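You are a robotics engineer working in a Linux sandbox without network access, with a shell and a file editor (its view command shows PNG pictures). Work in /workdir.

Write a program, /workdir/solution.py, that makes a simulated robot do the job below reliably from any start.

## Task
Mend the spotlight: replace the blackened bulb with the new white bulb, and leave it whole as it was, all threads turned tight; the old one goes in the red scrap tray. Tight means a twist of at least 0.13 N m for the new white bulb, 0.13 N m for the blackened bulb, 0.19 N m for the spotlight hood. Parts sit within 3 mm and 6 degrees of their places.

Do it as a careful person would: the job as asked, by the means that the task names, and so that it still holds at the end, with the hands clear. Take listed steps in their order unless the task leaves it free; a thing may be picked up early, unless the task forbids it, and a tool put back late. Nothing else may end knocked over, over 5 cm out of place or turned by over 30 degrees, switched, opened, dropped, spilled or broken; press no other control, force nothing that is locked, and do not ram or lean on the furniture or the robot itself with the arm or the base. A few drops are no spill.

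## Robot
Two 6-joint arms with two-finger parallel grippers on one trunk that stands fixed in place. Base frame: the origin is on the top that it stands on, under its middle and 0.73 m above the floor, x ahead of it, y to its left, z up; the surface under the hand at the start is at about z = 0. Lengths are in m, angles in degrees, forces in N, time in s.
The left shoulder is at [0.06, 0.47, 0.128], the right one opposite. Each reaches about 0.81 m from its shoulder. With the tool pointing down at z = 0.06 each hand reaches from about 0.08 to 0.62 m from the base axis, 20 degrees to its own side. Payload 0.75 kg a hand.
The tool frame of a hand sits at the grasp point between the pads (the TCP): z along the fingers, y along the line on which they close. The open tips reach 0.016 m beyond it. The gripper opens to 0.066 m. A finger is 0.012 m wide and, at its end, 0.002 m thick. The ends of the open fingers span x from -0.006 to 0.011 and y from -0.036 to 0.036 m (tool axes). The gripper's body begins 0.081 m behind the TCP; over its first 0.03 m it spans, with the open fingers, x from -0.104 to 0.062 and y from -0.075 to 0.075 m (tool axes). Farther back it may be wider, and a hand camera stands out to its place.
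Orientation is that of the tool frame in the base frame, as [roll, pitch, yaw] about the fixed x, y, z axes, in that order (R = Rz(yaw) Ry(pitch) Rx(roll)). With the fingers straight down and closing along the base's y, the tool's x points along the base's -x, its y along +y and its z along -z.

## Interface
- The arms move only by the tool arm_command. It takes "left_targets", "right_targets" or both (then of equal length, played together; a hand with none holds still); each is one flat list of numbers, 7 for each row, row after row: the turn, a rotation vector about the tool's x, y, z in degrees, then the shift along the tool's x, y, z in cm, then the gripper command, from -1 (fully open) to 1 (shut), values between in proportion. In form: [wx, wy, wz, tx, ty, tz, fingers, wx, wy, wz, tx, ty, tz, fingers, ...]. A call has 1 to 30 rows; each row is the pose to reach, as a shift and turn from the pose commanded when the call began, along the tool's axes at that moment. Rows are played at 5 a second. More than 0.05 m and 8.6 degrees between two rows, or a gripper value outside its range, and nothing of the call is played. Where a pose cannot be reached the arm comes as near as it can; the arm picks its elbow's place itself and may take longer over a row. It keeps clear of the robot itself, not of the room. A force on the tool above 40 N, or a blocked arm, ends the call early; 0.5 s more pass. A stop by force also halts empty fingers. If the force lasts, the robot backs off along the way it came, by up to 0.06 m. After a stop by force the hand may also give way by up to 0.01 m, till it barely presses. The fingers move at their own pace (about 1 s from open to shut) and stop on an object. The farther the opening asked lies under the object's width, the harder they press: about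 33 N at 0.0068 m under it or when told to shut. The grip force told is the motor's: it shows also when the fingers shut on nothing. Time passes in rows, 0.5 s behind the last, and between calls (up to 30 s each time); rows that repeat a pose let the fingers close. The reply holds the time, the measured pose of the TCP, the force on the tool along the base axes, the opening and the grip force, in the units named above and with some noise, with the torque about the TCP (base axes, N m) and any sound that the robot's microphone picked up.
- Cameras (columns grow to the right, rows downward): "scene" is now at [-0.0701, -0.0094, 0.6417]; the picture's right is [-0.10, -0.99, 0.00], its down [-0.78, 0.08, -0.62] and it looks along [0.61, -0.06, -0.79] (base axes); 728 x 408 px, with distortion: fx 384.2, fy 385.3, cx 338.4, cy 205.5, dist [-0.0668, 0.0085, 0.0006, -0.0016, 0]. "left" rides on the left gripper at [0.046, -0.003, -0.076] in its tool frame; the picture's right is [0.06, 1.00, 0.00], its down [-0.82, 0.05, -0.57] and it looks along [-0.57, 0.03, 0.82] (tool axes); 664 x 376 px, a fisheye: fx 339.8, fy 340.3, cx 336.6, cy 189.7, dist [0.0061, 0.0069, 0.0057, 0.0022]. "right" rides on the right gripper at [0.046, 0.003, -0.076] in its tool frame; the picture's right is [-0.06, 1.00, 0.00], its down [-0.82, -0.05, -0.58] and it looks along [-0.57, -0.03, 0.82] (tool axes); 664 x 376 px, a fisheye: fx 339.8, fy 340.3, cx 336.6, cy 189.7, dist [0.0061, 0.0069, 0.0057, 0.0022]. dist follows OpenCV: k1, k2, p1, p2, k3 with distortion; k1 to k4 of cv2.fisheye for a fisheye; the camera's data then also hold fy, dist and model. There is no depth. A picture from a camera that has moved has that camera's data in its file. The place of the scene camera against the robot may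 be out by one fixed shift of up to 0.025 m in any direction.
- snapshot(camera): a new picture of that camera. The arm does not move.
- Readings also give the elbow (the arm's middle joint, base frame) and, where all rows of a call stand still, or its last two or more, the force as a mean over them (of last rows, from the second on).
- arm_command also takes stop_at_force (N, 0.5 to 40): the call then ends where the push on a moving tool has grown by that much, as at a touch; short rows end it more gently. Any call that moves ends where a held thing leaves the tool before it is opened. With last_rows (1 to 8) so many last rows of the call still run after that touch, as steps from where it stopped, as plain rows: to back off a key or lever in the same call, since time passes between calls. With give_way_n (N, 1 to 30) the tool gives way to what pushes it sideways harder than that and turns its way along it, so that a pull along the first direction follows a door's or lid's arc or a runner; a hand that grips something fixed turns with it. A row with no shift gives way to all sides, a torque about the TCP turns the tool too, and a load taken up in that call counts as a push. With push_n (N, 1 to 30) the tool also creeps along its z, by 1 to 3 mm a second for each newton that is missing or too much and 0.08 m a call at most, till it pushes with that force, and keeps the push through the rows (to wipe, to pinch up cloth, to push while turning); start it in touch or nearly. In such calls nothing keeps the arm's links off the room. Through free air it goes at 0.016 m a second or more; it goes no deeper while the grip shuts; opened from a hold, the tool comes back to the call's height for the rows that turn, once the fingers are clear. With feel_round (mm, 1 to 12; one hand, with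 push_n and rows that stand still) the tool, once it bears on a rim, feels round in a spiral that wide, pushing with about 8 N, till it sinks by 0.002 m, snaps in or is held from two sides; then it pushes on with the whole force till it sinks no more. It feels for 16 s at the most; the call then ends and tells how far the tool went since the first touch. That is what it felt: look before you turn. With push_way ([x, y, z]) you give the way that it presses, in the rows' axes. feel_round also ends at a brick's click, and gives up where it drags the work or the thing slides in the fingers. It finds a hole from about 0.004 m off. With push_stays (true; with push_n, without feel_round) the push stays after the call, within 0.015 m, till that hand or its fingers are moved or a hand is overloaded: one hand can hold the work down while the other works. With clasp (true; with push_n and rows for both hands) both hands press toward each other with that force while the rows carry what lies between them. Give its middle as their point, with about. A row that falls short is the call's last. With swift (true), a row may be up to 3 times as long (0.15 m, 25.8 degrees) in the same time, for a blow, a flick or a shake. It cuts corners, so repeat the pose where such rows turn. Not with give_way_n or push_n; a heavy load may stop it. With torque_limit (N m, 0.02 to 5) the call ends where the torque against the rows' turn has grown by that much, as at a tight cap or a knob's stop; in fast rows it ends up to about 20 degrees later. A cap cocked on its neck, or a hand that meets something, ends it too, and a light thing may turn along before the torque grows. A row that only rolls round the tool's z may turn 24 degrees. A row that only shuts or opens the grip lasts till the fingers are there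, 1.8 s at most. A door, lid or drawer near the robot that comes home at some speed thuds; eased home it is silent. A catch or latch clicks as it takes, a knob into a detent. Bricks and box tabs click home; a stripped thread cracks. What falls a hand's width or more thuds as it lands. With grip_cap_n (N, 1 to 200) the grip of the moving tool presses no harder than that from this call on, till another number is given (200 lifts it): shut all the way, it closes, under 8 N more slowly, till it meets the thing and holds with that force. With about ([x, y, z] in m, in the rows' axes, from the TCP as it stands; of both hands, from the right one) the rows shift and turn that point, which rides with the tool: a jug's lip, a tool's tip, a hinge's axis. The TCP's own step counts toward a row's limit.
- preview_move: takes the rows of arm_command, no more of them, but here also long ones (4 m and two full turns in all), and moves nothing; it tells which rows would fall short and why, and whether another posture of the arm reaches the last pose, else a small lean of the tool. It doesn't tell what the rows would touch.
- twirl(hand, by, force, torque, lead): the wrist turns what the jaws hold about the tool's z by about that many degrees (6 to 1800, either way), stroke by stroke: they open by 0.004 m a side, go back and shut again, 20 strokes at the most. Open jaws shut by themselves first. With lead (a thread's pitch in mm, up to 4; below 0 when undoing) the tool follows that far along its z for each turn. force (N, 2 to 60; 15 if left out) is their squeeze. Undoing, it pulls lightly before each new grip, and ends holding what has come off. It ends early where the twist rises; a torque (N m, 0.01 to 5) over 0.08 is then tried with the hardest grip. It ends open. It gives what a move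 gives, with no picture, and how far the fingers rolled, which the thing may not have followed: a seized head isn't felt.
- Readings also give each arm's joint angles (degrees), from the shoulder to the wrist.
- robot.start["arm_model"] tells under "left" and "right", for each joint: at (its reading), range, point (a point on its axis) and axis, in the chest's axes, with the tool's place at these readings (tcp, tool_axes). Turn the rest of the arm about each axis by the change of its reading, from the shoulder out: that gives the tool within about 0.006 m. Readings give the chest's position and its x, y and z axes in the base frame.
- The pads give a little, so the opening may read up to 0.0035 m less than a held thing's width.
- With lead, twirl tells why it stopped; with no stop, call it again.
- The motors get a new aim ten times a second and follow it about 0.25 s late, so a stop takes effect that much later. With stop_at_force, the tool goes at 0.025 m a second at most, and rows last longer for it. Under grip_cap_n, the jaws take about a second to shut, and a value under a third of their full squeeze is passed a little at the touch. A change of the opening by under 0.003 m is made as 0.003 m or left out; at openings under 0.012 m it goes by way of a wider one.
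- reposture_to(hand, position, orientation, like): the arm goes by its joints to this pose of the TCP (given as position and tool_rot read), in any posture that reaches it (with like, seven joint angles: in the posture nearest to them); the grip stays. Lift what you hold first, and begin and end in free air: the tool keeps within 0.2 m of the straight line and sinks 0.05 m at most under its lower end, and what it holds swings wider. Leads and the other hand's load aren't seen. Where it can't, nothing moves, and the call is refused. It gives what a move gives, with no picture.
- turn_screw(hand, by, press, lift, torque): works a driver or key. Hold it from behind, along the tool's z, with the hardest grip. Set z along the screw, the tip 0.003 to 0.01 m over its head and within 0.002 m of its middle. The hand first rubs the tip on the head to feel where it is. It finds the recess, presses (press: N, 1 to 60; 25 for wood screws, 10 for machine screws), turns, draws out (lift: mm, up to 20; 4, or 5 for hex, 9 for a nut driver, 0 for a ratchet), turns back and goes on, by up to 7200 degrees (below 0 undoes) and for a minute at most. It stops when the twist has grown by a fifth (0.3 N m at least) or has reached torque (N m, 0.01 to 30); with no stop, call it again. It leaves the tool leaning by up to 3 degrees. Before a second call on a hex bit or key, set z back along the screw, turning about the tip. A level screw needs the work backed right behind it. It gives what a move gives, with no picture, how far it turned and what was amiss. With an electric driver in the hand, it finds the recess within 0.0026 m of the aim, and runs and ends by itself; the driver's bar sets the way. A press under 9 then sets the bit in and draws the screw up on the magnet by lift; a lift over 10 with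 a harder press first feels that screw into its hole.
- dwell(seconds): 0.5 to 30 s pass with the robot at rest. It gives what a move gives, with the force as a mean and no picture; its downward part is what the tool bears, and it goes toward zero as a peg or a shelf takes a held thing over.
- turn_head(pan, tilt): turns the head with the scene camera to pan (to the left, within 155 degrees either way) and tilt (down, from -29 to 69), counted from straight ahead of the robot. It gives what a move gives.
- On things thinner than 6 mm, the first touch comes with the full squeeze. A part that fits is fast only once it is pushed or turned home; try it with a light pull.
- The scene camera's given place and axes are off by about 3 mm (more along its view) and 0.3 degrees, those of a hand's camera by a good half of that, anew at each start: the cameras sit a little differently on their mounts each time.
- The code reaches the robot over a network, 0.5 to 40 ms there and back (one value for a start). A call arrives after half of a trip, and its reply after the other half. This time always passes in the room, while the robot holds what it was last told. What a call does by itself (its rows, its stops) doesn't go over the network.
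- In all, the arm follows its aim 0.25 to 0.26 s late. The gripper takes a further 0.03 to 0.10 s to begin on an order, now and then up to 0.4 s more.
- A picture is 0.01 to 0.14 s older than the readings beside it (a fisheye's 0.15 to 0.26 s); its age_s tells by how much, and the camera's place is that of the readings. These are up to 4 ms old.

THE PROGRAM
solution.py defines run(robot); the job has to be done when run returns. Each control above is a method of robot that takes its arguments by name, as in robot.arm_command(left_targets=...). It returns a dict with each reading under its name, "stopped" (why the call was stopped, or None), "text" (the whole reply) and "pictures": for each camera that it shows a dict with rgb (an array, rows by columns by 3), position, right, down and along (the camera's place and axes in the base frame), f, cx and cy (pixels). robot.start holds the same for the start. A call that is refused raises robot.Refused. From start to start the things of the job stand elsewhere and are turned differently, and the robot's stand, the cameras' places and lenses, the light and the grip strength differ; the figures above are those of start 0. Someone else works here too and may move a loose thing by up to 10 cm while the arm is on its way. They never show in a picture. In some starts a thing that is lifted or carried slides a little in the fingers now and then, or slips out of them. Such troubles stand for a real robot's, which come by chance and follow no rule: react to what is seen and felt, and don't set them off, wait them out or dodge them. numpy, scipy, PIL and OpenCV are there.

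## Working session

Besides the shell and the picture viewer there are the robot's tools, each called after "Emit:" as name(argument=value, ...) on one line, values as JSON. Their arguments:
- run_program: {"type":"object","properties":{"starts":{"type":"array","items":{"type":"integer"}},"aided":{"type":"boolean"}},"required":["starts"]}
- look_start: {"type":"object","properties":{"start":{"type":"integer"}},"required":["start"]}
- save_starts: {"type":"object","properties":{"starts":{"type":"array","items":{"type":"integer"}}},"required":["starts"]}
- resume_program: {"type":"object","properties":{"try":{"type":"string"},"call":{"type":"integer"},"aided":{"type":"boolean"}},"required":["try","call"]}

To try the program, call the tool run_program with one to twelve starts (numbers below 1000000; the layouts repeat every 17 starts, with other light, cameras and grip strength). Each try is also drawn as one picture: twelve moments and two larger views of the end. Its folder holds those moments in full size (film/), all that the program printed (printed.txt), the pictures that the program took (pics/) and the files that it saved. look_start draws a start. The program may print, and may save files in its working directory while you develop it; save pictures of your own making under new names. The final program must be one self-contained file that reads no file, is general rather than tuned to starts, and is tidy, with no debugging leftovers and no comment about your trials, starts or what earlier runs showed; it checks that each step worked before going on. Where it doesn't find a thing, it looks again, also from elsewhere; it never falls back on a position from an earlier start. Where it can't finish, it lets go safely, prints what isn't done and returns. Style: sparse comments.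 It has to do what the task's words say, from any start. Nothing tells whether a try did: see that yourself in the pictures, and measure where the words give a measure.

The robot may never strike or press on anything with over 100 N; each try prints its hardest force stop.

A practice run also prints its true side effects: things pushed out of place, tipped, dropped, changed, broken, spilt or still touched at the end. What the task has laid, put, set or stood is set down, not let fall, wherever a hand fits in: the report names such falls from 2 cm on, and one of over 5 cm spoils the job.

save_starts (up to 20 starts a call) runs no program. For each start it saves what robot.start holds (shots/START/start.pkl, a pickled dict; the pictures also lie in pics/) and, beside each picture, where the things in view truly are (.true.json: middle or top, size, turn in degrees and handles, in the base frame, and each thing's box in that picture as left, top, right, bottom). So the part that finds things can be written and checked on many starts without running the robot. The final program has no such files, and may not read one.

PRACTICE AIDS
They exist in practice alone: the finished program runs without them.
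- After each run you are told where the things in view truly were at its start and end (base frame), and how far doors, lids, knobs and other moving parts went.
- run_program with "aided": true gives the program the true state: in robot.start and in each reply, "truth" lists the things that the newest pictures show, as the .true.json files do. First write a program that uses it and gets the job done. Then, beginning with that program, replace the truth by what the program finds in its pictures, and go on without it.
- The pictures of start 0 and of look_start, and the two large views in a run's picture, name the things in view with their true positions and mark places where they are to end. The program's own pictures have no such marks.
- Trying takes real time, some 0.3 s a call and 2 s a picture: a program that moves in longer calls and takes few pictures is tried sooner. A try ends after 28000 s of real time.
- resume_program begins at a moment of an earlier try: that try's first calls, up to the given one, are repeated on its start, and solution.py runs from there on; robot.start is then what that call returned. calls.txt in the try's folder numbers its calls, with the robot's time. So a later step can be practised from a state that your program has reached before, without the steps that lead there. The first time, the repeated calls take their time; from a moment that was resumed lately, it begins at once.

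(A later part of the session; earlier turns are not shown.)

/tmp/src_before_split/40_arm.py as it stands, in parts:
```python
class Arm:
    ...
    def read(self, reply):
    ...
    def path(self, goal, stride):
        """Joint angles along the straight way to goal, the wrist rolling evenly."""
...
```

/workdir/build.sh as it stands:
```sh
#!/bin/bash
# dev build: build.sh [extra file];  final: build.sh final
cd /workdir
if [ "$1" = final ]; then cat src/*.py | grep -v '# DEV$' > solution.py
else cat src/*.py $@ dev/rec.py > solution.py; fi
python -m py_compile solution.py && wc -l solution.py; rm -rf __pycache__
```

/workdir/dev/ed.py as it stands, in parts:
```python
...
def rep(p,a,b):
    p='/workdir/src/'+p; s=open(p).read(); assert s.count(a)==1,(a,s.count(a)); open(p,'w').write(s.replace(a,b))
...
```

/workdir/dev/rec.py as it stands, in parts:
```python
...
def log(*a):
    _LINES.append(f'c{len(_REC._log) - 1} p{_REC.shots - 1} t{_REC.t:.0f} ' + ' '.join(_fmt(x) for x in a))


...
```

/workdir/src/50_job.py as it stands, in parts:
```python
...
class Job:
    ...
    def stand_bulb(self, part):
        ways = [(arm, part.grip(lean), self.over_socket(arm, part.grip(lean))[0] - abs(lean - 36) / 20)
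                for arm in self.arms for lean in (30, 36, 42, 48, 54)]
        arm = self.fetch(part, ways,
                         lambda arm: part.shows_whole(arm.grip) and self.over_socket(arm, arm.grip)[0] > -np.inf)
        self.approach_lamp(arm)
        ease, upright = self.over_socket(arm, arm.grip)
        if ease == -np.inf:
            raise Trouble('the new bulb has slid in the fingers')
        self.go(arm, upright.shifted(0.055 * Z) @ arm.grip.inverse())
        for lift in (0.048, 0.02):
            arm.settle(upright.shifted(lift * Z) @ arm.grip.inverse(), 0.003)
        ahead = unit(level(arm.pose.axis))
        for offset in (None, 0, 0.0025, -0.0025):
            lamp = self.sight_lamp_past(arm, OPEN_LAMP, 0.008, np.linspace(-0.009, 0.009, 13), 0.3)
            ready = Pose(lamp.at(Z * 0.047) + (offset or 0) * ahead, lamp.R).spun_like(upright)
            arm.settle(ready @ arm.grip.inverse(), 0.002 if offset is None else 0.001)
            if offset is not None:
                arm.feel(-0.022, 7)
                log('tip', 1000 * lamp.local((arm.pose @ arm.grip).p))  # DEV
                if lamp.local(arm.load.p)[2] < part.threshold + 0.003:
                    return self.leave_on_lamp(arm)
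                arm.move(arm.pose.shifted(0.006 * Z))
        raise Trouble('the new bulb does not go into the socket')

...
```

```bash
cd /workdir; cat src/30_shapes.py; cat src/40_arm.py
```

```text
def finger_edges(side):
    def at(x, y, z):
        return x, side * (0.033 + y), z
    return np.vstack([line(at(0.0079, 0.0023, 0.0176), at(0.0145, 0.0163, -0.015), X, 1, 16),
                      line(at(0.007, 0, 0.0157), at(-0.0003, 0, 0.0157), Z, 1, 12),
                      line(at(-0.0013, 0, 0.0157), at(-0.0065, 0, -0.015), -X, 1, 16)])


def finger_hull(side, opening):
    tip = np.array([[0.0085, 0, 0.016], [0.0085, 0.003, 0.016], [-0.0013, 0, 0.016], [-0.0013, 0.003, 0.016]])
    root = np.array([[0.026, 0, -0.07], [0.026, 0.04, -0.07], [-0.017, 0, -0.07], [-0.017, 0.04, -0.07]])
    points = np.linspace(tip, root, 30).reshape(-1, 3)
    return (points + Y * opening / 2) * [1, side, 1]


def rectangle(x0, x1, half, z, sign, side):
    corners = np.array([[x0, -half, z], [x1, -half, z], [x1, half, z], [x0, half, z], [x0, -half, z]])
    return np.vstack([line(a, b, np.cross(unit(b - a), Z) - 0.2 * Z, sign, 40, side)
                      for a, b in zip(corners, corners[1:])])


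def hood_rings(z, count=48):
    return [ring(0.029, z + 0.051, 0, count=min(count, 96)), ring(0.0204, z + 0.051, 0), ring(0.0183, z + 0.0491, 0, -1),
            ring(0.0291, z + 0.03975, 1, count=count, across=Z), ring(0.0291, z + 0.01985, -1, count=count, across=Z)]


def glass_rings(top):
    return [ring(0.0165, top, -1, 1), ring(0.0165, top - 0.0038, -1, -1)]


def lens_rings(top):
    return glass_rings(top) + [ring(0.0245, top, 1, -1), ring(0.0245, top, -1, 1), ring(0.0165, top, 1, -1)]


def collar_rings(z, count=48):
    return [ring(0.0245, z, 0, count=count), ring(0.0215, z, 0, count=count)]


def bulb_shape(sign):
    """A bulb whose cap is brighter (1) or darker (-1) than what is around it, and so looks larger or smaller."""
    r = 0.0193 + 0.0002 * sign
    profile = [(0.003, 0.002), (0.0066, 0.0044), (0.0066, 0.019), (0.0068, 0.022), (0.0091, 0.0297), (r, 0.0447),
               (r, 0.0496), (r, 0.0576), (0.0122, 0.0622), (0, 0.064)]
    marks = [ring(r, 0.0496, sign, count=120, across=Z), ring(r, 0.0574, 0, count=40, across=Z)]
    return Shape(profile, marks, [None, 0, None, 0, 0, 0, -sign, -sign, -sign])


def lamp_with(shape, z):
    """The lamp with its uppermost part at that height."""
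    if shape is HOOD:
        return Shape([(0.029, 0.01), (0.029, z + HOOD.height)], PLATE + hood_rings(z) + glass_rings(LENS_TOP))
    if shape in (COLLAR, LENS, LENS_ON_COLLAR):
        top = z + shape.height
        rings = collar_rings(top, 96) if shape is COLLAR else lens_rings(top)
        return Shape(BARREL + [(shape.radius, top)], PLATE + rings + [ring(0.0291, 0.0572, 0)])
    marks = shape.marks + np.eye(11)[2] * z
    head = shape.profile[6:] + [0, z]
    return Shape(BARREL + [(shape.radius, NECK_TOP - 0.0004), *head], PLATE + [NECK[:432:3], marks[:120:2]],
                 [None] * 5 + shape.outline[6:])


NECK_TOP, LENS_TOP = 0.068, 0.107
HOOD_SEAT, HOOD_PITCH = 0.060, 0.0015
BULB_SEAT, BULB_PITCH = 0.026, 0.00282
TURNS = 3

FINGERS = Shape([(0, 0), (0, 0.01)], [finger_edges(1), finger_edges(-1)])
PLATE = [rectangle(-0.0502, 0.14, 0.08, 0.009, 1, -1), rectangle(-0.0502, 0.14, 0.08, 0.009, -1, 1),
         ring(0.0363, 0.0237, 0, count=40, centre=(0.082, 0))]
BARREL = [(0.029, 0.01), (0.029, 0.057), (0.025, 0.058), (0.025, NECK_TOP - 0.0005)]
NECK = np.vstack([ring(r, z, sign, count=144) for r, z, sign in
                  ((0.0291, 0.0572, 0), (0.0252, 0.0675, 0), (0.0218, 0.0678, 1), (0.021, 0.067, 1))])
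OPEN_LAMP = Shape(BARREL, PLATE + [NECK])
HOOD = Shape([(0.029, 0), (0.029, 0.051)],
             hood_rings(0, 180) + [ring(0.029, -1e-4, 0, count=96), ring(0.0264, -1e-4, 0)], [0])
COLLAR = Shape([(0.0245, 0), (0.0245, 0.028)], collar_rings(-1e-4, 144) + collar_rings(0.0281, 144), [0])
LENS = Shape([(0.021, 0), (0.021, 0.0059), (0.0245, 0.006), (0.0245, 0.017)],
             lens_rings(0.017) + [ring(0.0246, 0.006, -1, across=Z)], [None, None, 0])
LENS_ON_COLLAR = Shape([(0.0245, 0), (0.0245, 0.039)],
                       lens_rings(0.039) + [ring(0.0245, 0.028, -1, across=Z)] + collar_rings(-1e-4), [0])
NEW_BULB, OLD_BULB, SHADED_BULB = bulb_shape(1), bulb_shape(-1), bulb_shape(0)
HOLDER = Shape([(0.02, 0.008), (0.02, 0.03)], [ring(0.02, 0.03, -1), ring(0.0075, 0.03, 1, count=16)])
WHOLE_LAMP = lamp_with(HOOD, HOOD_SEAT)
LAMP_BASE = Shape([(0.03, 0.01), (0.03, 0.116)], PLATE)


class Solid(namedtuple('Solid', 'x y half_x half_y radius height')):
    """An upright block with rounded corners."""

    def distance(self, points):
        out = np.abs(points[..., :2] - self[:2]) - self[2:4]
        beside = norm(np.maximum(out, 0), axis=-1) + np.minimum(out.max(-1), 0) - self.radius
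        above = points[..., 2] - self.height
        return np.where((beside > 0) & (above > 0), np.hypot(beside, above), np.maximum(beside, above))

    def hull(self):
        rim = circle(24) * self.radius + np.sign(circle(24)) * level(self[2:4]) + level(self)
        return np.vstack([rim, rim + Z * self.height])


PLATE_SOLID = Solid(0.045, 0, 0.095, 0.08, 0, 0.009)
FOOT_SOLIDS = [Solid(0.082, 0, 0, 0, 0.037, 0.024), Solid(0.082, 0, 0.01, 0.065, 0, 0.032),
               Solid(0.055, 0, 0.027, 0, 0.008, 0.046)]
BOARD_SOLID, RING_SOLID = Solid(0, 0, 0, 0, 0.064, 0.008), Solid(0, 0, 0, 0, 0.02, 0.03)
TRAY_FLOOR = Solid(0, 0, 0.07, 0.06, 0, 0.004)
TRAY_WALLS = [wall for side in (1, -1) for wall in (Solid(side * 0.068, 0, 0, 0.058, 0.002, 0.03),
                                                    Solid(0, side * 0.058, 0.068, 0, 0.002, 0.03))]


def box_points(x0, x1, half, z0, z1):
    return np.stack(np.meshgrid(np.linspace(x0, x1, 9), np.linspace(-half, half, 7), np.linspace(z0, z1, 4)),
                    -1).reshape(-1, 3)


HAND = np.vstack([box_points(-0.04, 0.04, 0.077, -0.075, -0.15), box_points(-0.106, 0.064, 0.035, -0.075, -0.12),
                  box_points(-0.05, 0.05, 0.05, -0.15, -0.27)])


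class Part:
    """A round part of the lamp. waist is where along its axis it is gripped, seat its height when it is home.

    rests are the tilts at which it is sought and laid on the table, each with the height of the waist."""

    STRAIGHT_HOLD, SLANT_HOLD = (0.001, 0, 0.0105), (0.003, 0, 0.002)

    def __init__(self, name, shape, waist, seat, squeeze, pitch=0.0, twist=0.0, tilts=(0,)):
        self.name, self.shape, self.shape_in_hand, self.waist, self.seat = name, shape, shape, waist, seat
        self.squeeze, self.pitch, self.twist = squeeze, pitch, twist
        self.threshold = seat + TURNS * pitch
        self.opening = min(2 * shape.radius + 0.012, 0.066)
        self.rests = [(tilt, {0: waist, 90: shape.radius, 180: shape.height - waist}[tilt]) for tilt in tilts]
        self.pose, self.proud, self.not_at = None, 0.0, []

    def grip(self, lean=0.0):
        """Its pose in the tool frame, with its lower end leaning toward the camera."""
        R = turn(Y * lean) @ np.diag([1.0, -1.0, -1.0])
        return Pose((self.SLANT_HOLD if lean % 180 else self.STRAIGHT_HOLD) - self.waist * R[:, 2], R)

    def all_grips(self):
        """Each grip with its merit: first those in which it can be stood up, last the one by its two ends."""
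        by_ends = Pose(np.array([0.003, self.shape.height / 2, self.shape.radius + 0.007]), turn(X * 90))
        return [*((self.grip(lean), -abs(lean) / 50) for lean in (0, 38, 45, 52, -38)),
                *((self.grip(lean), -4) for lean in (90, -90, 142, -128, -135, -142)),
                (self.grip(180), -6), (by_ends, -6), (by_ends.turned(turn(Z * 180), 0.003 * X), -6)]

    def width_in(self, grip):
        return self.shape.height if abs(grip.axis[1]) > 0.7 else 2 * self.shape.radius

    @property
    def stands_on_table(self):
        return self.pose is not None and self.pose.p[2] < 0.012 and angle(self.pose.axis, Z) < 5

    def shows_whole(self, grip):
        return True

    def resting(self, p, tilt, height):
        return [leaning(level(p, height), self.waist, yaw, tilt) for yaw in range(0, 360, 15 if tilt % 180 else 360)]

    def likely_poses(self, p):
        return [pose for rest in self.rests for pose in self.resting(p, *rest)]

    def solid(self):
        half = self.shape.height / 2
        top = self.pose.at(self.shape.hulls())[..., 2].max()
        return (standing(level(self.pose.at(Z * half)), yaw_of(self.pose.axis)),
                Solid(0, 0, 0.7 * half * norm(self.pose.axis[:2]), 0, self.shape.radius, top))


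class Bulb(Part):
    SLANT_HOLD = (0.003, 0, 0.0105)

    def __init__(self, name, shape):
        super().__init__(name, shape, 0.051, BULB_SEAT, 28, BULB_PITCH, 0.32)
        self.shape_in_hand, self.rests = SHADED_BULB, [(74, 0.02), (54, 0.032)]

    def all_grips(self):
        leans = (0, 38, 45, 52, 65, 80, 95, 128, 135, 142)
        return [(self.grip(side * lean), -lean / 30) for side in (1, -1) for lean in leans]

    def shows_whole(self, grip):
        """Whether the hand's camera sees the screw base past the head."""
        return grip.p[0] > 0.015

    def likely_poses(self, p):
        return self.resting(p, 74, 0.02) + self.resting(p, 74, 0.028) + self.resting(p, 0, 0.059)


class Arm:
    """One arm. Its pose is that of its readings, corrected by what its camera has shown."""

    FRICTION = np.array([0.17, 0.75, 0.35, 0.08, 0.12, 0.1])
    OPEN, CRUISE = 0.066, 0.17

    def __init__(self, robot, side):
        self.robot, self.side = robot, side
        self.chain = Chain(robot.start['arm_model'][side], np.array(robot.start['chest position']))
        self.read(robot.start)
        self.aim, self.stopped, self.opening = self.q.copy(), None, self.OPEN
        self.offset, self.sag, self.lead = np.zeros((3, 6))
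        self.mount = self.held = self.grip = None

    def read(self, reply):
        def value(name):
            return np.array(reply[f'{self.side}_{name}'], float)
        self.reading = Pose(value('position'), Rotation.from_euler('xyz', value('tool_rot'), degrees=True).as_matrix())
        rough = value('joint angles')[self.chain.moving]
        fine = self.chain.follow(*self.reading, rough)
        self.q = rough if fine is None else fine
        self.force, self.twist = value('wrist_force'), -value('wrist_torque') @ self.reading.axis
        self.width = float(value('gripper_width'))

    @property
    def pose(self):
        return self.chain.pose(self.q + self.offset)

    @property
    def load(self):
        """The pose of the held part."""
        return self.pose @ self.grip

    @property
    def wrist(self):
        """How far the wrist is rolled in the sense that tightens."""
        return self.q[5] * self.chain.sense

    @property
    def has_lost_hold(self):
        return self.held is not None and self.width < 0.01

    def solve(self, pose):
        q = self.chain.solve(*pose)
        return None if q is None else q - self.offset

    def send(self, rows, aim, **options):
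        grip = float(np.clip(1 - 2 * self.opening / self.OPEN, -1, 1))
        targets = [float(x) for row in rows for x in (*row, grip)]
        reply = self.robot.arm_command(**{self.side + '_targets': targets}, **options)
        self.read(reply)
        self.stopped = reply['stopped'] or ('out of reach' if 'out of reach' in reply['text'] else None)
        self.aim = self.q.copy() if self.stopped else aim
        if self.has_lost_hold and np.any(rows):
            raise Trouble(f'the {self.held.name} has slipped out of the fingers')
        return not self.stopped

    def play(self, aims, **options):
        for first in range(0, len(aims), 20):
            batch = aims[first:first + 20]
            p0, R0 = self.chain.pose(self.aim)
            rows = [np.r_[turn_vector(R0.T @ R), 100 * R0.T @ (p - p0)] for p, R in map(self.chain.pose, batch)]
            if not self.send(rows, batch[-1], **options):
                return False
        return True

    def path(self, goal, stride):
        """Joint angles along the straight way to goal, the wrist rolling evenly."""
        (p0, R0), (p1, R1) = self.chain.pose(self.q), self.chain.pose(goal)
        count = int(max(norm(p1 - p0) / stride, angle(R0[:, 2], R1[:, 2]) / 5)) + 1
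        while True:
            q, way = self.q, [self.q]
            for part in np.linspace(0, 1, count + 1)[1:]:
                q = self.chain.follow(p0 + (p1 - p0) * part, swing(R0[:, 2], R1[:, 2], part) @ R0, q)
                if q is None or count > 300:
                    raise Trouble(f'the {self.side} arm has no straight way to its goal')
                way.append(np.r_[q[:5], self.q[5] + (goal[5] - self.q[5]) * part])
            facings = [self.chain.pose(q).R for q in way]
            widest = max(norm(turn_vector(a.T @ b)) for a, b in zip(facings, facings[1:]))
            if widest < 6:
                return way
            count = int(count * widest / 5.8) + 1

    def move(self, pose, stride=0.03, aside=(0, 0), rest=False):
        """One straight move; the aim makes up for each joint's sag and leads it by its friction.

        aside is a small level shift that is left to the wrist, whose joints stick least.
        With rest, the other joints are left without a lead, so that they don't creep."""
        goal = self.solve(pose)
        if goal is None:
            raise Trouble(f'the {self.side} arm does not reach {np.round(pose.p, 3)}')
        if not self.stopped:
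            self.sag = self.aim - self.lead - self.q
        self.lead[:3] *= not rest
        here, _, points, axes = self.chain.frames(goal)
        levers = np.cross(axes, here - points)[3:5, :2].T
        self.sag[3:5] += np.degrees(np.linalg.pinv(levers, 0.1) @ aside[:2])
        way, aims = self.path(goal, stride), []
        for before, q in zip(way, way[1:]):
            self.lead = np.clip(self.lead + 12 * self.FRICTION * (q - before), -self.FRICTION, self.FRICTION)
            aims.append(q + self.sag + self.lead)
        if not self.play(aims):
            raise Trouble(f'the {self.side} arm was stopped: {self.stopped}')

    def miss(self, pose):
        """How far the fingers, or the lower end of what they hold, are from where pose would put them."""
        point = self.grip.p if self.held else np.zeros(3)
        return pose.at(point) - self.pose.at(point)

    def settle(self, pose, within=0.0006):
        for _ in range(12):
            miss = self.miss(pose)
            if norm(miss[:2]) > max(within, 0.002) or abs(miss[2]) > max(within, 0.0013) \
                    or norm(turn_vector(pose.R.T @ self.pose.R)) > 1.2:
                self.move(pose, 0.01)
                log('  settle', -1000 * self.miss(pose), turn_vector(self.pose.R @ pose.R.T), self.force)  # DEV
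            elif norm(miss[:2]) > within:
                self.move(self.pose, aside=0.8 * miss, rest=True)
                log('  trim', -1000 * self.miss(pose), turn_vector(self.pose.R @ pose.R.T), self.force)  # DEV
            else:
                break

    def feel(self, by, force, line=None):
        """Go up or down that far in short steps, unless something resists with that force; tells whether it did.

        With line, a pose, the tool is kept plumb with it."""
        start, sign = self.pose.p[2], np.sign(by)
        for _ in range(int(abs(by) / 0.001) + 12):
            if sign * (self.pose.p[2] - start - by) > 0:
                return False
            self.move(self.pose.shifted(sign * 0.002 * Z), aside=0.7 * self.miss(line or self.pose))
            log('  feel', -1000 * self.miss(line or self.pose)[:2], 1000 * (self.pose.p[2] - start), self.force)  # DEV
            if -sign * self.force[2] > force:
                break
        return True

    def above(self, pose):
        """The pose at carrying height, righted and drawn in as far as is needed to reach it."""
        raised, inward = level(pose.p, max(pose.p[2], self.CRUISE)), unit(level(self.chain.shoulder - pose.p))
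        options = [Pose(raised + by * inward, swing(pose.axis, -Z, part) @ pose.R).spun(spin)
                   for part, by, spin in product((0, 0.25, 0.5, 1), np.arange(0, 0.1, 0.01), (0, 12, -12))]
        return next((option for option in options if self.solve(option) is not None), options[0])

    def rise(self):
        if self.pose.p[2] < self.CRUISE - 0.01:
            self.move(self.above(self.pose), 0.02)

    def travel(self, goal):
        """Go over everything on the table, and round the head's post."""
        self.rise()
        here, there = self.pose, self.above(goal)
        run = level(there.p - here.p)
        part = -here.p @ run / max(run @ run, 1e-9)
        nearest = level(here.p) + part * run
        if 0 < part < 1 and norm(nearest) < 0.14:
            self.move(self.above(Pose(0.16 * unit(nearest), swing(here.axis, there.axis, part) @ here.R)))
        self.move(there)
        if norm(there.p - goal.p) > 0.002:
            self.move(goal, 0.015)

    def anchor(self):
        """Make the commanded pose a known one."""
        p, R = self.chain.pose(self.aim)
        orientation = Rotation.from_matrix(R).as_euler('xyz', degrees=True)
        like = np.zeros(7)
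        like[self.chain.moving] = self.aim
        self.read(self.robot.reposture_to(hand=self.side, position=p.tolist(), orientation=orientation.tolist(),
                                          like=like.tolist()))

    def jaws(self, opening, **options):
        self.opening = opening
        return self.send([np.zeros(6)], self.aim, **options)

    def roll(self, by, advance=0.0, pace=20.0, **options):
        count = int(abs(by) / pace) + 1
        rows = [np.array([0, 0, by, 0, 0, 100 * advance]) * (i + 1) / count for i in range(count)]
        aim = self.aim + np.eye(6)[5] * by * self.chain.sense
        p, R = self.chain.pose(aim)
        done = self.send(rows, self.chain.follow(p + advance * R[:, 2], R, aim), **options)
        log('  roll', by, self.wrist, self.twist, self.force, self.width, 1000 * self.pose.p)  # DEV
        return done

    def pause(self, seconds=0.5):
        self.read(self.robot.dwell(seconds=seconds))

    def snapshot(self):
        self.pause()
        return View(self.robot.snapshot(camera=self.side)['pictures'][self.side])

    def find_camera(self):
        """Place the camera on the hand by the outline of the open fingers."""
        view = self.snapshot()
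        view.p, view.R = given = self.reading.inverse() @ Pose(view.p, view.R)
        fingers, score = locate(view, FINGERS, [standing((0, 0, 0))], 0.006, (0.003, 0.2))
        log('fingers', self.side, 1000 * fingers.p, score)  # DEV
        if score < 0.5:
            raise Trouble(f'the {self.side} camera does not show the fingers')
        self.mount = fingers.inverse() @ given

    def look(self):
        view = self.snapshot()
        view.p, view.R = self.pose @ self.mount
        view.blank(*(self.pose.at(finger_hull(side, self.width)) for side in (1, -1)))
        keep(view, self)  # DEV
        return view
```

```bash
cd /workdir; ./build.sh; cat dev/sum.sh; cat dev/hooddrop.py; cat dev/v.py; cat dev/inject.py; cat dev/rec.py
```

```text
1661 solution.py
#!/bin/bash
# sum.sh RUN [pattern]
for d in /workdir/runs/$1_start*; do echo "== $(basename $d)"; grep -E "TROUBLE|CRASH|END${2:+|$2}" $d/log.txt | cut -c1-${3:-230}; done

# dev: lose the hood in one of its lifts, with a tumble
_lift = Job.lift
_HD = {}
def _losing_lift(self, arm):
    if not _HD:
        _HD['rng'] = rng = np.random.default_rng(int(abs(self.robot.start['left_position'][0]) * 1e4) + SEED)
        _HD['n'] = 1 if rng.random() < PFIRST else 2
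    rng = _HD['rng']
    if arm.held is self.hood:
        _HD['n'] -= 1
        if _HD['n'] == 0:
            over = arm.pose.p[2] > 0.08
            arm.held.pose = None
            z = rng.uniform(0.135, 0.19) if over else rng.uniform(0.08, 0.17)
            arm.move(Pose(level(arm.pose.p, z), arm.pose.R), 0.006)
            if not over or z > 0.16:
                by = heading(rng.uniform(0, 360)) * rng.uniform(5, 14 if over else 35)
                try:
                    arm.move(arm.pose.turned(turn(by), arm.pose.p))
                except Trouble:
                    pass
            log('INJECT drop', over, arm.pose.p, angle(arm.pose.axis, -Z))
            arm.jaws(0.066); self.robot.dwell(seconds=1); arm.jaws(0)
            raise Trouble('drop')
    return _lift(self, arm)
Job.lift = _losing_lift

SEED = 1
PFIRST = 0.4

# dev: drop the held part on the n-th high move of a chosen part
_move = Arm.move
_PLAN = {}
def _dropping_move(self, pose, *a, **k):
    if not _PLAN:
        rng = np.random.default_rng(int(abs(self.robot.start['left_position'][0]) * 1e4) + SEED)
        _PLAN.update({name: int(rng.integers(1, n)) for name, n in VICTIMS}); _PLAN['rng'] = rng
    if self.held and self.held.name in _PLAN and self.pose.p[2] > 0.08 and pose.p[2] > 0.15:
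        _PLAN[self.held.name] -= 1
        if _PLAN[self.held.name] == 0:
            rng = _PLAN['rng']; f = rng.uniform(0.3, 1)
            _move(self, Pose(self.pose.p + f * (pose.p - self.pose.p), self.pose.R), *a, **k)
            _move(self, self.pose.turned(turn(rng.uniform(-12, 12) * self.pose.R[:, 1]), self.pose.p))
            log('INJECT drop', self.held.name, self.pose.p)
            self.jaws(0.066); self.robot.dwell(seconds=1); self.jaws(0)
            raise Trouble('drop')
    return _move(self, pose, *a, **k)
Arm.move = _dropping_move


import pickle, time, traceback
_REC = None
_LINES = []
_NAMES = {id(v): k for k, v in list(globals().items()) if isinstance(v, Shape)}


def _fmt(a):
    if isinstance(a, np.ndarray):
        return np.array2string(a, precision=3 if np.abs(a).max(initial=0) < 1 else 1, suppress_small=True, max_line_width=200)
    if isinstance(a, (float, np.floating)):
        return f'{a:.4g}'
    if isinstance(a, (list, tuple)):
        return '[' + ' '.join(_fmt(x) for x in a) + ']'
    return str(a)


def log(*a):
    _LINES.append(f'c{len(_REC._log) - 1} p{_REC.shots - 1} t{_REC.t:.0f} ' + ' '.join(_fmt(x) for x in a))


def keep(view, arm=None):
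    _REC.note('view', p=view.p.copy(), R=view.R.copy(), tool=None if arm is None else tuple(arm.pose))


def mark(view, shape, pose, score):
    _REC.note('fit', shape=_NAMES.get(id(shape)) or ("OPEN_LAMP" if isinstance(shape, Shape) else None) or f'lamp_with({_NAMES[id(shape[0])]},{float(shape[1])})', pose=tuple(pose), score=score, clear=np.packbits(view.clear > 0.5))


def where(e):
    return ' '.join(f'{f.name}:{f.lineno}' for f in traceback.extract_tb(e.__traceback__)[1:])


def truth():
    return {t['name']: t for t in _REC._log[-1][2].get('truth', [])}


class Rec:
    def __init__(self, robot):
        self._r = robot
        self.start = robot.start
        self.Refused = robot.Refused
        self._log = []
        self.shots, self.t = 0, 0
        self._add('start', {}, robot.start)

    def _add(self, name, kw, r):
        r = dict(r)
        r['pictures'] = {c: {k: v for k, v in p.items() if k != 'rgb'} for c, p in r.get('pictures', {}).items()}
        self._log.append((name, kw, r))
        self.shots += name == 'snapshot'
        self.t = r.get('t', self.t)
        if name != 'start' and (r.get('stopped') or 'sound' in r.get('text', '') or 'out of reach' in r.get('text', '')):
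            log('REPLY', r.get('stopped'), [k + ':' + str(v)[:80] for k, v in r.items() if 'sound' in k or 'reach' in k])

    def note(self, tag, **kw):
        self._log[-1][2].setdefault('notes', []).append((tag, kw))

    def save(self):
        import zlib
        open('log.txt', 'w').write('\n'.join(_LINES) + '\n')
        open('log.pkz', 'wb').write(zlib.compress(pickle.dumps(self._log)))

    def __getattr__(self, name):
        f = getattr(self._r, name)

        def call(**kw):
            r = f(**kw)
            self._add(name, kw, r)
            return r
        return call


_main = run


def run(robot):
    global _REC
    _REC = Rec(robot)
    try:
        _main(_REC)
    except Exception as e:
        log('CRASH', repr(e), where(e))
        print('CRASH', repr(e), where(e))
    finally:
        log('END cpu', time.process_time())
        _REC.save()
```

Emit:
run_program(starts=[70,59,52,0,4,79], aided=true)

```text
start 70: the program ran to its end; ended at 630 s after 518 calls; force stops 0; side effects: none; picture: runs/037_start70/film.png
truly, at the start (base frame, m): swivel spotlight middle [0.2, -0.02, 0.034], turned -86.0 degrees; frosted lens middle [0.155, -0.023, 0.099], turned -86.0 degrees; new white bulb middle [0.295, -0.182, 0.018], turned -96.0 degrees; spotlight hood middle [0.155, -0.023, 0.086], turned -86.0 degrees; dud tray top [0.234, 0.191, 0.004], turned -59.0 degrees; leaflet middle [0.512, 0.008, 0.133], turned -90.0 degrees; red scrap tray middle [0.234, 0.191, 0.015], turned -59.0 degrees; bulb board middle [0.278, -0.238, 0.015], turned -115.0 degrees
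truly, at the end (base frame, m): swivel spotlight middle [0.197, -0.023, 0.034], turned -84.0 degrees; frosted lens middle [0.152, -0.027, 0.099], turned -87.0 degrees; spotlight hood middle [0.153, -0.028, 0.086], turned -73.0 degrees; blackened bulb middle [0.249, 0.216, 0.019], turned -122.0 degrees; dud tray top [0.234, 0.191, 0.004], turned -59.0 degrees; yellow napkin middle [0.287, 0.592, 0.023], its own corners [[0.274, 0.602, 0.007], [0.323, 0.527, 0.005], [0.292, 0.556, 0.046], [0.3, 0.644, 0.005]], 15% lying open; white linen tub middle [0.3, 0.595, 0.015], turned -90.0 degrees; bulb board middle [0.278, -0.238, 0.015], turned -115.0 degrees; red scrap tray middle [0.234, 0.191, 0.015], turned -59.0 degrees

start 59: the program ran to its end; ended at 629 s after 502 calls; force stops 0; side effects: none; picture: runs/037_start59/film.png
truly, at the start (base frame, m): swivel spotlight middle [0.27, -0.098, 0.034], turned -107.0 degrees; frosted lens middle [0.227, -0.085, 0.099], turned -107.0 degrees; new white bulb middle [0.243, -0.289, 0.023], turned 81.0 degrees; spotlight hood middle [0.227, -0.085, 0.086], turned -107.0 degrees; dud tray top [0.246, 0.11, 0.004], turned -82.0 degrees; yellow napkin middle [0.287, 0.542, 0.023], its own corners [[0.274, 0.552, 0.007], [0.323, 0.477, 0.005], [0.292, 0.506, 0.046], [0.3, 0.594, 0.005]], 15% lying open; white linen tub middle [0.3, 0.545, 0.015], turned -90.0 degrees; bulb board middle [0.277, -0.283, 0.015], turned -79.0 degrees; leaflet middle [0.539, -0.099, 0.133], turned -81.0 degrees
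truly, at the end (base frame, m): swivel spotlight middle [0.269, -0.099, 0.034], turned -106.0 degrees; frosted lens middle [0.227, -0.085, 0.099], turned -102.0 degrees; new white bulb middle [0.226, -0.086, 0.058], turned -7.0 degrees; spotlight hood middle [0.226, -0.086, 0.086], turned -111.0 degrees; blackened bulb middle [0.244, 0.127, 0.019], turned -41.0 degrees; dud tray top [0.246, 0.111, 0.004], turned -82.0 degrees; yellow napkin middle [0.287, 0.542, 0.023], its own corners [[0.274, 0.552, 0.007], [0.323, 0.477, 0.005], [0.292, 0.506, 0.046], [0.3, 0.594, 0.005]], 15% lying open; white linen tub middle [0.3, 0.545, 0.015], turned -90.0 degrees; bulb board middle [0.277, -0.283, 0.015], turned -79.0 degrees; red scrap tray middle [0.246, 0.111, 0.015], turned -82.0 degrees

start 52: the program ran to its end; ended at 656 s after 512 calls; force stops 0; side effects: none; picture: runs/037_start52/film.png
truly, at the start (base frame, m): swivel spotlight middle [0.165, -0.058, 0.034], turned -90.0 degrees; frosted lens middle [0.12, -0.058, 0.099], turned -90.0 degrees; new white bulb middle [0.215, -0.256, 0.018], turned -43.0 degrees; spotlight hood middle [0.12, -0.058, 0.086], turned -90.0 degrees; dud tray top [0.287, 0.208, 0.004], turned -95.0 degrees; bulb board middle [0.271, -0.258, 0.015], turned -74.0 degrees; red scrap tray middle [0.287, 0.208, 0.015], turned -95.0 degrees; leaflet middle [0.56, 0.023, 0.133], turned -106.0 degrees
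truly, at the end (base frame, m): swivel spotlight middle [0.165, -0.058, 0.034], turned -90.0 degrees; frosted lens middle [0.12, -0.057, 0.099], turned -90.0 degrees; spotlight hood middle [0.12, -0.057, 0.086], turned -91.0 degrees; blackened bulb middle [0.281, 0.229, 0.019], turned -69.0 degrees; dud tray top [0.287, 0.208, 0.004], turned -95.0 degrees; yellow napkin middle [0.287, 0.592, 0.023], its own corners [[0.274, 0.602, 0.007], [0.323, 0.527, 0.005], [0.292, 0.556, 0.046], [0.3, 0.644, 0.005]], 15% lying open; white linen tub middle [0.3, 0.595, 0.015], turned -90.0 degrees; bulb board middle [0.271, -0.258, 0.015], turned -74.0 degrees; red scrap tray middle [0.287, 0.208, 0.015], turned -95.0 degrees

start 0: the program ran to its end; ended at 596 s after 466 calls; force stops 0; side effects: none; picture: runs/037_start0/film.png
truly, at the start (base frame, m): swivel spotlight middle [0.333, -0.043, 0.034], turned -86.0 degrees; frosted lens middle [0.288, -0.046, 0.099], turned -86.0 degrees; new white bulb middle [0.183, -0.178, 0.019], turned -165.0 degrees; spotlight hood middle [0.288, -0.046, 0.086], turned -86.0 degrees; dud tray top [0.21, 0.185, 0.004], turned -92.0 degrees; bulb board middle [0.242, -0.212, 0.015], turned -88.0 degrees; red scrap tray middle [0.21, 0.185, 0.015], turned -92.0 degrees; leaflet middle [0.56, 0.01, 0.133], turned -91.0 degrees
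truly, at the end (base frame, m): swivel spotlight middle [0.331, -0.045, 0.034], turned -85.0 degrees; frosted lens middle [0.287, -0.049, 0.099], turned -84.0 degrees; new white bulb middle [0.287, -0.049, 0.058], turned 161.0 degrees; spotlight hood middle [0.287, -0.049, 0.086], turned -85.0 degrees; blackened bulb middle [0.213, 0.2, 0.019], turned -15.0 degrees; dud tray top [0.211, 0.186, 0.004], turned -92.0 degrees; yellow napkin middle [0.287, 0.592, 0.023], its own corners [[0.274, 0.602, 0.007], [0.323, 0.527, 0.005], [0.292, 0.556, 0.046], [0.3, 0.644, 0.005]], 15% lying open; white linen tub middle [0.3, 0.595, 0.015], turned -90.0 degrees; bulb board middle [0.242, -0.212, 0.015], turned -88.0 degrees; red scrap tray middle [0.211, 0.186, 0.015], turned -92.0 degrees

start 4: the program ran to its end; ended at 649 s after 517 calls; force stops 0; side effects: none; picture: runs/037_start4/film.png
truly, at the start (base frame, m): swivel spotlight middle [0.16, 0.169, 0.034], turned -112.0 degrees; frosted lens middle [0.118, 0.186, 0.099], turned -112.0 degrees; new white bulb middle [0.289, -0.043, 0.023], turned 82.0 degrees; spotlight hood middle [0.118, 0.186, 0.086], turned -112.0 degrees; dud tray top [0.272, 0.414, 0.004], turned -72.0 degrees; red scrap tray middle [0.272, 0.414, 0.015], turned -72.0 degrees
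truly, at the end (base frame, m): swivel spotlight middle [0.158, 0.17, 0.034], turned -113.0 degrees; frosted lens middle [0.117, 0.187, 0.099], turned -125.0 degrees; spotlight hood middle [0.117, 0.187, 0.086], turned -132.0 degrees; blackened bulb middle [0.264, 0.41, 0.019], turned -87.0 degrees; dud tray top [0.272, 0.414, 0.004], turned -72.0 degrees; red scrap tray middle [0.272, 0.414, 0.015], turned -72.0 degrees; yellow napkin middle [0.287, 0.792, 0.023], its own corners [[0.274, 0.802, 0.007], [0.323, 0.727, 0.005], [0.292, 0.756, 0.046], [0.3, 0.844, 0.005]], 15% lying open; white linen tub middle [0.3, 0.795, 0.015], turned -90.0 degrees

start 79: the program ran to its end; ended at 687 s after 545 calls; force stops 0; side effects: none; picture: runs/037_start79/film.png
truly, at the start (base frame, m): swivel spotlight middle [0.201, 0.021, 0.034], turned -69.0 degrees; frosted lens middle [0.159, 0.005, 0.099], turned -69.0 degrees; new white bulb middle [0.278, -0.204, 0.023], turned -124.0 degrees; spotlight hood middle [0.159, 0.005, 0.086], turned -69.0 degrees; dud tray top [0.286, 0.254, 0.004], turned -81.0 degrees; bulb board middle [0.243, -0.189, 0.015], turned -56.0 degrees; leaflet middle [0.547, -0.1, 0.133], turned -106.0 degrees; red scrap tray middle [0.286, 0.254, 0.015], turned -81.0 degrees
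truly, at the end (base frame, m): swivel spotlight middle [0.2, 0.021, 0.034], turned -69.0 degrees; frosted lens middle [0.157, 0.005, 0.099], turned -69.0 degrees; spotlight hood middle [0.158, 0.005, 0.086], turned -73.0 degrees; blackened bulb middle [0.305, 0.293, 0.019], turned -113.0 degrees; dud tray top [0.286, 0.254, 0.004], turned -81.0 degrees; yellow napkin middle [0.287, 0.642, 0.023], its own corners [[0.274, 0.652, 0.007], [0.323, 0.577, 0.005], [0.292, 0.606, 0.046], [0.3, 0.694, 0.005]], 15% lying open; white linen tub middle [0.3, 0.645, 0.015], turned -90.0 degrees; red scrap tray middle [0.286, 0.254, 0.015], turned -81.0 degrees; bulb board middle [0.243, -0.19, 0.015], turned -56.0 degrees
Trying to screw the new bulb in: the right arm does not reach [ 0.137 -0.003  0.098]
```

```bash
cd /workdir; dev/sum.sh 037; cat dev/part.sh; grep -n -B14 -A3 TROUBLE runs/037_start79/log.txt | cut -c1-200
```

```text
== 037_start0
c466 p52 t596 END cpu 42.91
== 037_start4
c517 p55 t649 END cpu 48.42
== 037_start52
c512 p53 t656 END cpu 47.54
== 037_start59
c502 p52 t629 END cpu 43.71
== 037_start70
c518 p52 t630 END cpu 44.39
== 037_start79
c253 p32 t348 TROUBLE screw the new bulb in the right arm does not reach [ 0.137 -0.003  0.098] mount:1485 stand_bulb:1437 feel:822 move:782
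c545 p61 t687 END cpu 63.31
#!/bin/bash
# part.sh RUN_startS from to [pattern] [n]
awk -v a=$2 -v b=$3 '{c=substr($1,2)+0; if (c>=a && c<=b) print}' /workdir/runs/$1/log.txt | grep -E "${4:-INJECT|on lamp|inspect|pick|spot|held|TROUBLE|sight|shut}" | awk '!/spot .*-inf/' | sed 's/-inf /. /g' | cut -c1-140 | head -${5:-22}
157-c240 p31 t337   settle [ 0.2 -0.7 -2.1] [-0.184  0.049 -0.25 ] [ 0.1 -3.1  0. ]
158-c241 p31 t338   settle [-0.678  0.141  0.802] [-0.072  0.06   0.366] [ 1.2  0.9 -1.6]
159-c242 p31 t339   feel [-0. -0.] -1.62 [0.  0.2 0.7]
160-c243 p31 t340   feel [-0. -0.] -3.217 [-0.9 -2.4  4.7]
161-c244 p31 t340   feel [-0. -0.] -3.267 [-1.5 -3.4  6.9]
162-c245 p31 t341   feel [-0. -0.] -3.344 [-0.1 -2.5  6.4]
163-c246 p31 t342   feel [-0. -0.] -3.511 [-1.  -3.7  7.8]
164-c246 p31 t342 tip [ 1.8  4.8 44.3]
165-c249 p32 t344 held new bulb 0.6313 [ 1.7 -0.2 -1.5] 2.387 0.6313 0.6381
166-c249 p32 t344 lamp 0.62 [137.6   4.3  66.9] [145.4   7.4   0. ] 1.805
167-c250 p32 t346   settle [0.208 0.276 0.06 ] [-0.024 -0.347  0.544] [ 1.3  3.  -0.9]
168-c251 p32 t347   feel [-0. -0.] -2.659 [-0.1 -0.4  0.9]
169-c252 p32 t347   feel [-0. -0.] -4.826 [0.3 0.5 1.1]
170-c253 p32 t348   feel [-0. -0.] -6.492 [ 0.5 -0.2  2.6]
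171:c253 p32 t348 TROUBLE screw the new bulb in the right arm does not reach [ 0.137 -0.003  0.098] mount:1485 stand_bulb:1437 feel:822 move:782
172-c261 p33 t362 best_of [0.9 0.52 0.37]
173-c261 p33 t362 tray [0.136 0.149]
174-c261 p33 t362 best_of [0.98 0.22 0.01]
```

```bash
cd /workdir; sed -n 85,151p src/10_geometry.py; dev/part.sh 037_start79 200 330 'pick|held|lamp|tip|TROUBLE|shut' 40
```

```text
    def yaw(self):
        return yaw_of(self.R[:, 0])


def standing(p, yaw=0.0):
    return Pose(np.array(p, float), turn(Z * yaw))


def leaning(p, along, yaw, tilt):
    """A pose whose axis leans toward yaw and passes through p, that far along it."""
    R = turn(Z * yaw) @ turn(Y * tilt)
    return Pose(p - along * R[:, 2], R)


class Chain:
    """Kinematics of one arm, in its six moving joints."""

    def __init__(self, model, chest):
        self.moving = [i for i, axis in enumerate(model['axis']) if norm(axis) > 0.5]
        self.at = np.array(model['at'])[self.moving]
        self.range = np.array(model['range'])[self.moving]
        self.point = np.array(model['point'])[self.moving] + chest
        self.axis = unit(np.array(model['axis'])[self.moving])
        self.tcp = np.array(model['tcp']) + chest
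        self.tool = Rotation.from_matrix(np.array(model['tool_axes']).T).as_matrix()
        self.shoulder = self.point[1]
        self.sense = np.sign(self.axis[5] @ self.tool[:, 2])

    def frames(self, q):
        R, shift, points, axes = np.eye(3), np.zeros(3), [], []
        for point, axis, change in zip(self.point, self.axis, q - self.at):
            points.append(R @ point + shift)
            axes.append(R @ axis)
            R = R @ turn(axis * change)
            shift = points[-1] - R @ point
        return R @ self.tcp + shift, R @ self.tool, np.array(points), np.array(axes)

    def pose(self, q):
        return Pose(*self.frames(q)[:2])

    def follow(self, p, R, q):
        """Joint angles for a pose, continued from q; None if out of reach."""
        q = np.array(q, float)
        for _ in range(30):
            here, facing, points, axes = self.frames(q)
            miss = np.r_[p - here, np.radians(turn_vector(R @ facing.T))]
            if np.abs(miss).max() < 1e-5:
                return q
            J = np.hstack([np.cross(axes, here - points), axes]).T
            step = np.degrees(np.linalg.solve(J.T @ J + 1e-6 * np.eye(6), J.T @ miss))
            q += step / max(1, np.abs(step).max() / 25)
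        return None

    def solve(self, p, R):
        """Joint angles for a pose, elbow up and well within the limits; else None."""
        to_wrist = p - 0.2 * R[:, 2] - self.shoulder
        if norm(to_wrist) > 0.595 or norm(to_wrist[:2]) < 0.12:
            return None
        q = np.array([yaw_of(to_wrist) * self.axis[0, 2], 0, 90, 0, 90, 0])
        facing = self.pose(q)[1]
        q[5] = self.sense * turn_vector((swing(facing[:, 2], R[:, 2]) @ facing).T @ R)[2]
        q = self.follow(p, R, q)
        if q is None:
            return None
        q[5] = (q[5] + 180) % 360 - 180
        inside = (q > self.range[:, 0] + 5) & (q < self.range[:, 1] - 5)
        return q if inside.all() and q[4] > 15 else None
c202 p25 t288 pick new bulb right 36 [. . . . . 1.962 3.049 2.638 2.3 1.962]
c214 p27 t306 shut new bulb 0.0371 [0.6 0.  0.5] [0.196 0.102 0.405]
c219 p28 t314 held new bulb 0.7723 [ 0.23  -0.209  0.116] 0.4386 0.7723 0.7699
c219 p28 t314 lamp 0.751 [145.4   7.4  67.3] [144.5   2.1   0. ] 0.2645
c225 p29 t321 held new bulb 0.6817 [ 0.248 -0.046 -0.253] 0.2728 0.6817 0.688
c225 p29 t321 lamp 0.6157 [136.9   4.4  67.4] [145.4   7.4   0. ] 1.727
c228 p30 t325 held new bulb 0.5825 [-0.137 -0.008  0.103] 0.1468 0.5825 0.5914
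c228 p30 t325 lamp 0.6324 [137.6   4.2  66.8] [145.4   7.4   0. ] 1.731
c235 p30 t332 tip [ 0.8  1.6 40.6]
c238 p31 t334 held new bulb 0.5279 [ 2.  -0.  -1.5] 2.621 0.5279 0.5461
c238 p31 t334 lamp 0.6165 [138.1   4.4  66.8] [145.4   7.4   0. ] 1.626
c246 p31 t342 tip [ 1.8  4.8 44.3]
c249 p32 t344 held new bulb 0.6313 [ 1.7 -0.2 -1.5] 2.387 0.6313 0.6381
c249 p32 t344 lamp 0.62 [137.6   4.3  66.9] [145.4   7.4   0. ] 1.805
c253 p32 t348 TROUBLE screw the new bulb in the right arm does not reach [ 0.137 -0.003  0.098] mount:1485 stand_bulb:1437 feel:822 move:782
c264 p34 t370 held new bulb 0.7781 [-0.289  0.162  0.319] 0.2983 0.7781 0.7839
c264 p34 t370 lamp 0.7651 [145.4   7.7  67.2] [144.5   2.2   0. ] 0.3131
c270 p35 t380 held new bulb 0.5757 [-0.094 -0.071  0.065] 0.17 0.5757 0.579
c270 p35 t380 lamp 0.5532 [136.    3.3  67.3] [145.4   7.7   0. ] 1.346
c273 p36 t384 held new bulb 0.5318 [ 0.234  0.176 -0.194] 0.3342 0.5318 0.536
c273 p36 t384 lamp 0.5682 [136.6   3.1  66.8] [145.4   7.7   0. ] 1.538
c278 p36 t389 tip [-0.2  1.2 41.3]
c281 p37 t391 held new bulb 0.504 [ 0.169 -0.09  -0.163] 0.2711 0.504 0.5087
c281 p37 t391 lamp 0.5667 [136.6   3.3  66.8] [145.4   7.7   0. ] 1.561
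c288 p37 t398 tip [-0.2  0.1 40.6]
c291 p38 t400 held new bulb 0.4679 [ 0.012  0.122 -0.024] 0.1425 0.4679 0.4664
c291 p38 t400 lamp 0.5483 [136.7   3.2  66.8] [145.4   7.7   0. ] 1.545
c301 p38 t409 tip [ 0.  -1.4 34.9]
c310 p39 t426 lamp+ new bulb 0.785 7.5 [141.3   1.7  90.4] 20.86 0.5984
c314 p40 t430 lamp+ new bulb 0.6854 7.5 [141.6   1.7  90.4] 20.87 0.5105
c318 p40 t434 shut new bulb 0.0371 [-1.2  0.4  0.8] [0.    0.236 0.581]
c324 p41 t443 lamp+ new bulb 0.6811 6 [142.1   1.   90.1] 20.98 0.2376
c327 p41 t446 shut new bulb 0.0374 [-0.2  0.  -0.9] [-0.499 -0.28   0.667]
```

```bash
cd /workdir; python - <<'E'
import pickle,zlib,numpy as np
L=pickle.loads(zlib.decompress(open('runs/037_start79/log.pkz','rb').read()))
print(L[0][2]['arm_model']['right']['range'])
for c in (225,228,235,246,250,253,278,288,301): print(c,L[c][2].get('right_joint angles'),L[c][2].get('right_position'))
E
for d in runs/029_start* runs/032_start* runs/033_start* runs/037_start*; do echo "$(basename $d) $(grep ' tip ' $d/log.txt | sed 's/.*tip//' | tr '\n' ' ') $(grep 'pick new' $d/log.txt | tail -1 | awk '{print $7,$8}')"; done
```

```text
[[-175.0, 175.0], [-104.0, 70.0], [0.0, 0.0], [2.0, 178.0], [-175.0, 175.0], [-105.0, 126.0], [-175.0, 175.0]]
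225 None None
228 None None
235 [77.3, 9.7, 0.0, 110.6, 2.3, 25.6, -4.1] [0.1621, -0.001, 0.0966]
246 [77.1, 9.2, 0.0, 111.8, 4.6, 22.2, -7.3] [0.1618, 0.0026, 0.0998]
250 [77.1, 7.5, 0.0, 114.5, 5.5, 19.7, -8.3] [0.1602, -0.004, 0.1024]
253 [77.1, 8.0, 0.0, 115.3, 6.6, 18.3, -9.2] [0.1593, -0.0046, 0.0958]
278 [63.9, 18.1, 0.0, 99.9, 45.8, 54.8, -90.1] [0.1586, -0.003, 0.0989]
288 [63.6, 18.1, 0.0, 100.4, 46.8, 54.7, -91.2] [0.1589, -0.0039, 0.0983]
301 [63.4, 18.4, 0.0, 101.2, 47.6, 54.0, -92.3] [0.1597, -0.0054, 0.0927]
029_start40  [ 0.1 -0.6 34.9]  right 48
029_start41  [ 0.1 -1.2 35.1]  right 36
029_start42  [-0.  -0.2 34.3]  right 48
029_start43  [-0.7  2.  40. ]  [-0.8  5.  42.1]  [-0.4 -0.9 34.9]  right 42
029_start44  [ 0.7 -1.5 40.7]  [ 1.4 -1.7 39.9]  [-0.7  1.4 34.6]  left 36
029_start45  [ 0.7  1.2 42.3]  [ 2.1  3.4 43.5]  [-0.3 -1.5 35.4]  right 36
029_start46  [-1.   0.3 34.3]  right 36
029_start47  [-0.2 -0.2 34.9]  right 36
029_start48  [-0.4 -0.8 34.4]  right 54
029_start49  [-0.1 -1.1 35.1]  right 42
029_start50  [ 0.1 -0.4 34.9]  right 42
029_start51  [-0.4 -0.1 34.5]  right 48
032_start0  [-0.5  0.4 34.6]  right 48
032_start4  [-0.8  2.7 41.6]  [-2.2  4.3 43.4]  [ 0.2 -1.  34.8]  right 42
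032_start52  [-0.4  0.4 34.5]  right 36
032_start59  [ 1.2 -0.2 34.6]  right 48
032_start61  [-1.   0.3 34.8]  left 36
032_start62  [ 0.3  0.8 41.3]  [ 1.7  2.1 43.5]  [-0.7 -2.7 35.2]  right 36
032_start63  [-0.1 -0.5 34.4]  right 36
032_start64  [ 2.6  3.4 41.5]  [ 1.   6.  42.9]  [-0.1 -1.3 34.4]  right 36
032_start65  [ 0.7  0.3 39.6]  [ 0.7 -0.  34.5]  right 48
032_start66  [ 0.3  0.7 40.2]  [ 0.6  1.5 41.4]  [-0.8 -1.  35.1]  right 36
032_start67  [ 0.1  0.3 40. ]  [ 0.6  1.3 40.8]  [ 0.6 -0.9 34.7]  right 54
032_start68  [-0.1  0.  35. ]  right 48
033_start52  [-0.9  0.5 34.3]  right 36
033_start59  [ 1.2  0.7 34.6]  right 48
037_start0  [-0.  -0.1 34.7]  right 48
037_start4  [-1.5  2.1 41.4]  [-1.8  4.  43. ]  [ 0.3 -1.5 34.4]  right 42
037_start52  [ 0.8 -0.1 34.6]  right 48
037_start59  [ 1.1 -0.5 34.4]  right 48
037_start70  [ 0.  -0.1 34.8]  right 54
037_start79  [ 0.8  1.6 40.6]  [ 1.8  4.8 44.3]  [-0.2  1.2 41.3]  [-0.2  0.1 40.6]  [ 0.  -1.4 34.9]  right 36
```

```bash
cd /workdir; cat dev/ed.py; python - <<'E'
import sys; sys.path.insert(0,'dev')
from ed import *
rep(G,"q[4] > 15 else","q[4] > 10 else")
rep(J,"for offset in (None, 0, 0.0025, -0.0025):","for offset in (None, -0.0012, -0.0035, 0.0012, -0.005):")
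E
./build.sh dev/v.py dev/hooddrop.py
```

```text
def sub(p,a,b,new):
    p='/workdir/src/'+p; s=open(p).read(); assert s.count(a)==1,(a,s.count(a)); i=s.index(a); j=s.index(b,i+1) if b else len(s); open(p,'w').write(s[:i]+new+s[j:])
def rep(p,a,b):
    p='/workdir/src/'+p; s=open(p).read(); assert s.count(a)==1,(a,s.count(a)); open(p,'w').write(s.replace(a,b))
G,V,S,U,A,J='10_geometry.py','20_view.py','30_shapes.py','35_survey.py','40_arm.py','50_job.py'
1691 solution.py
```

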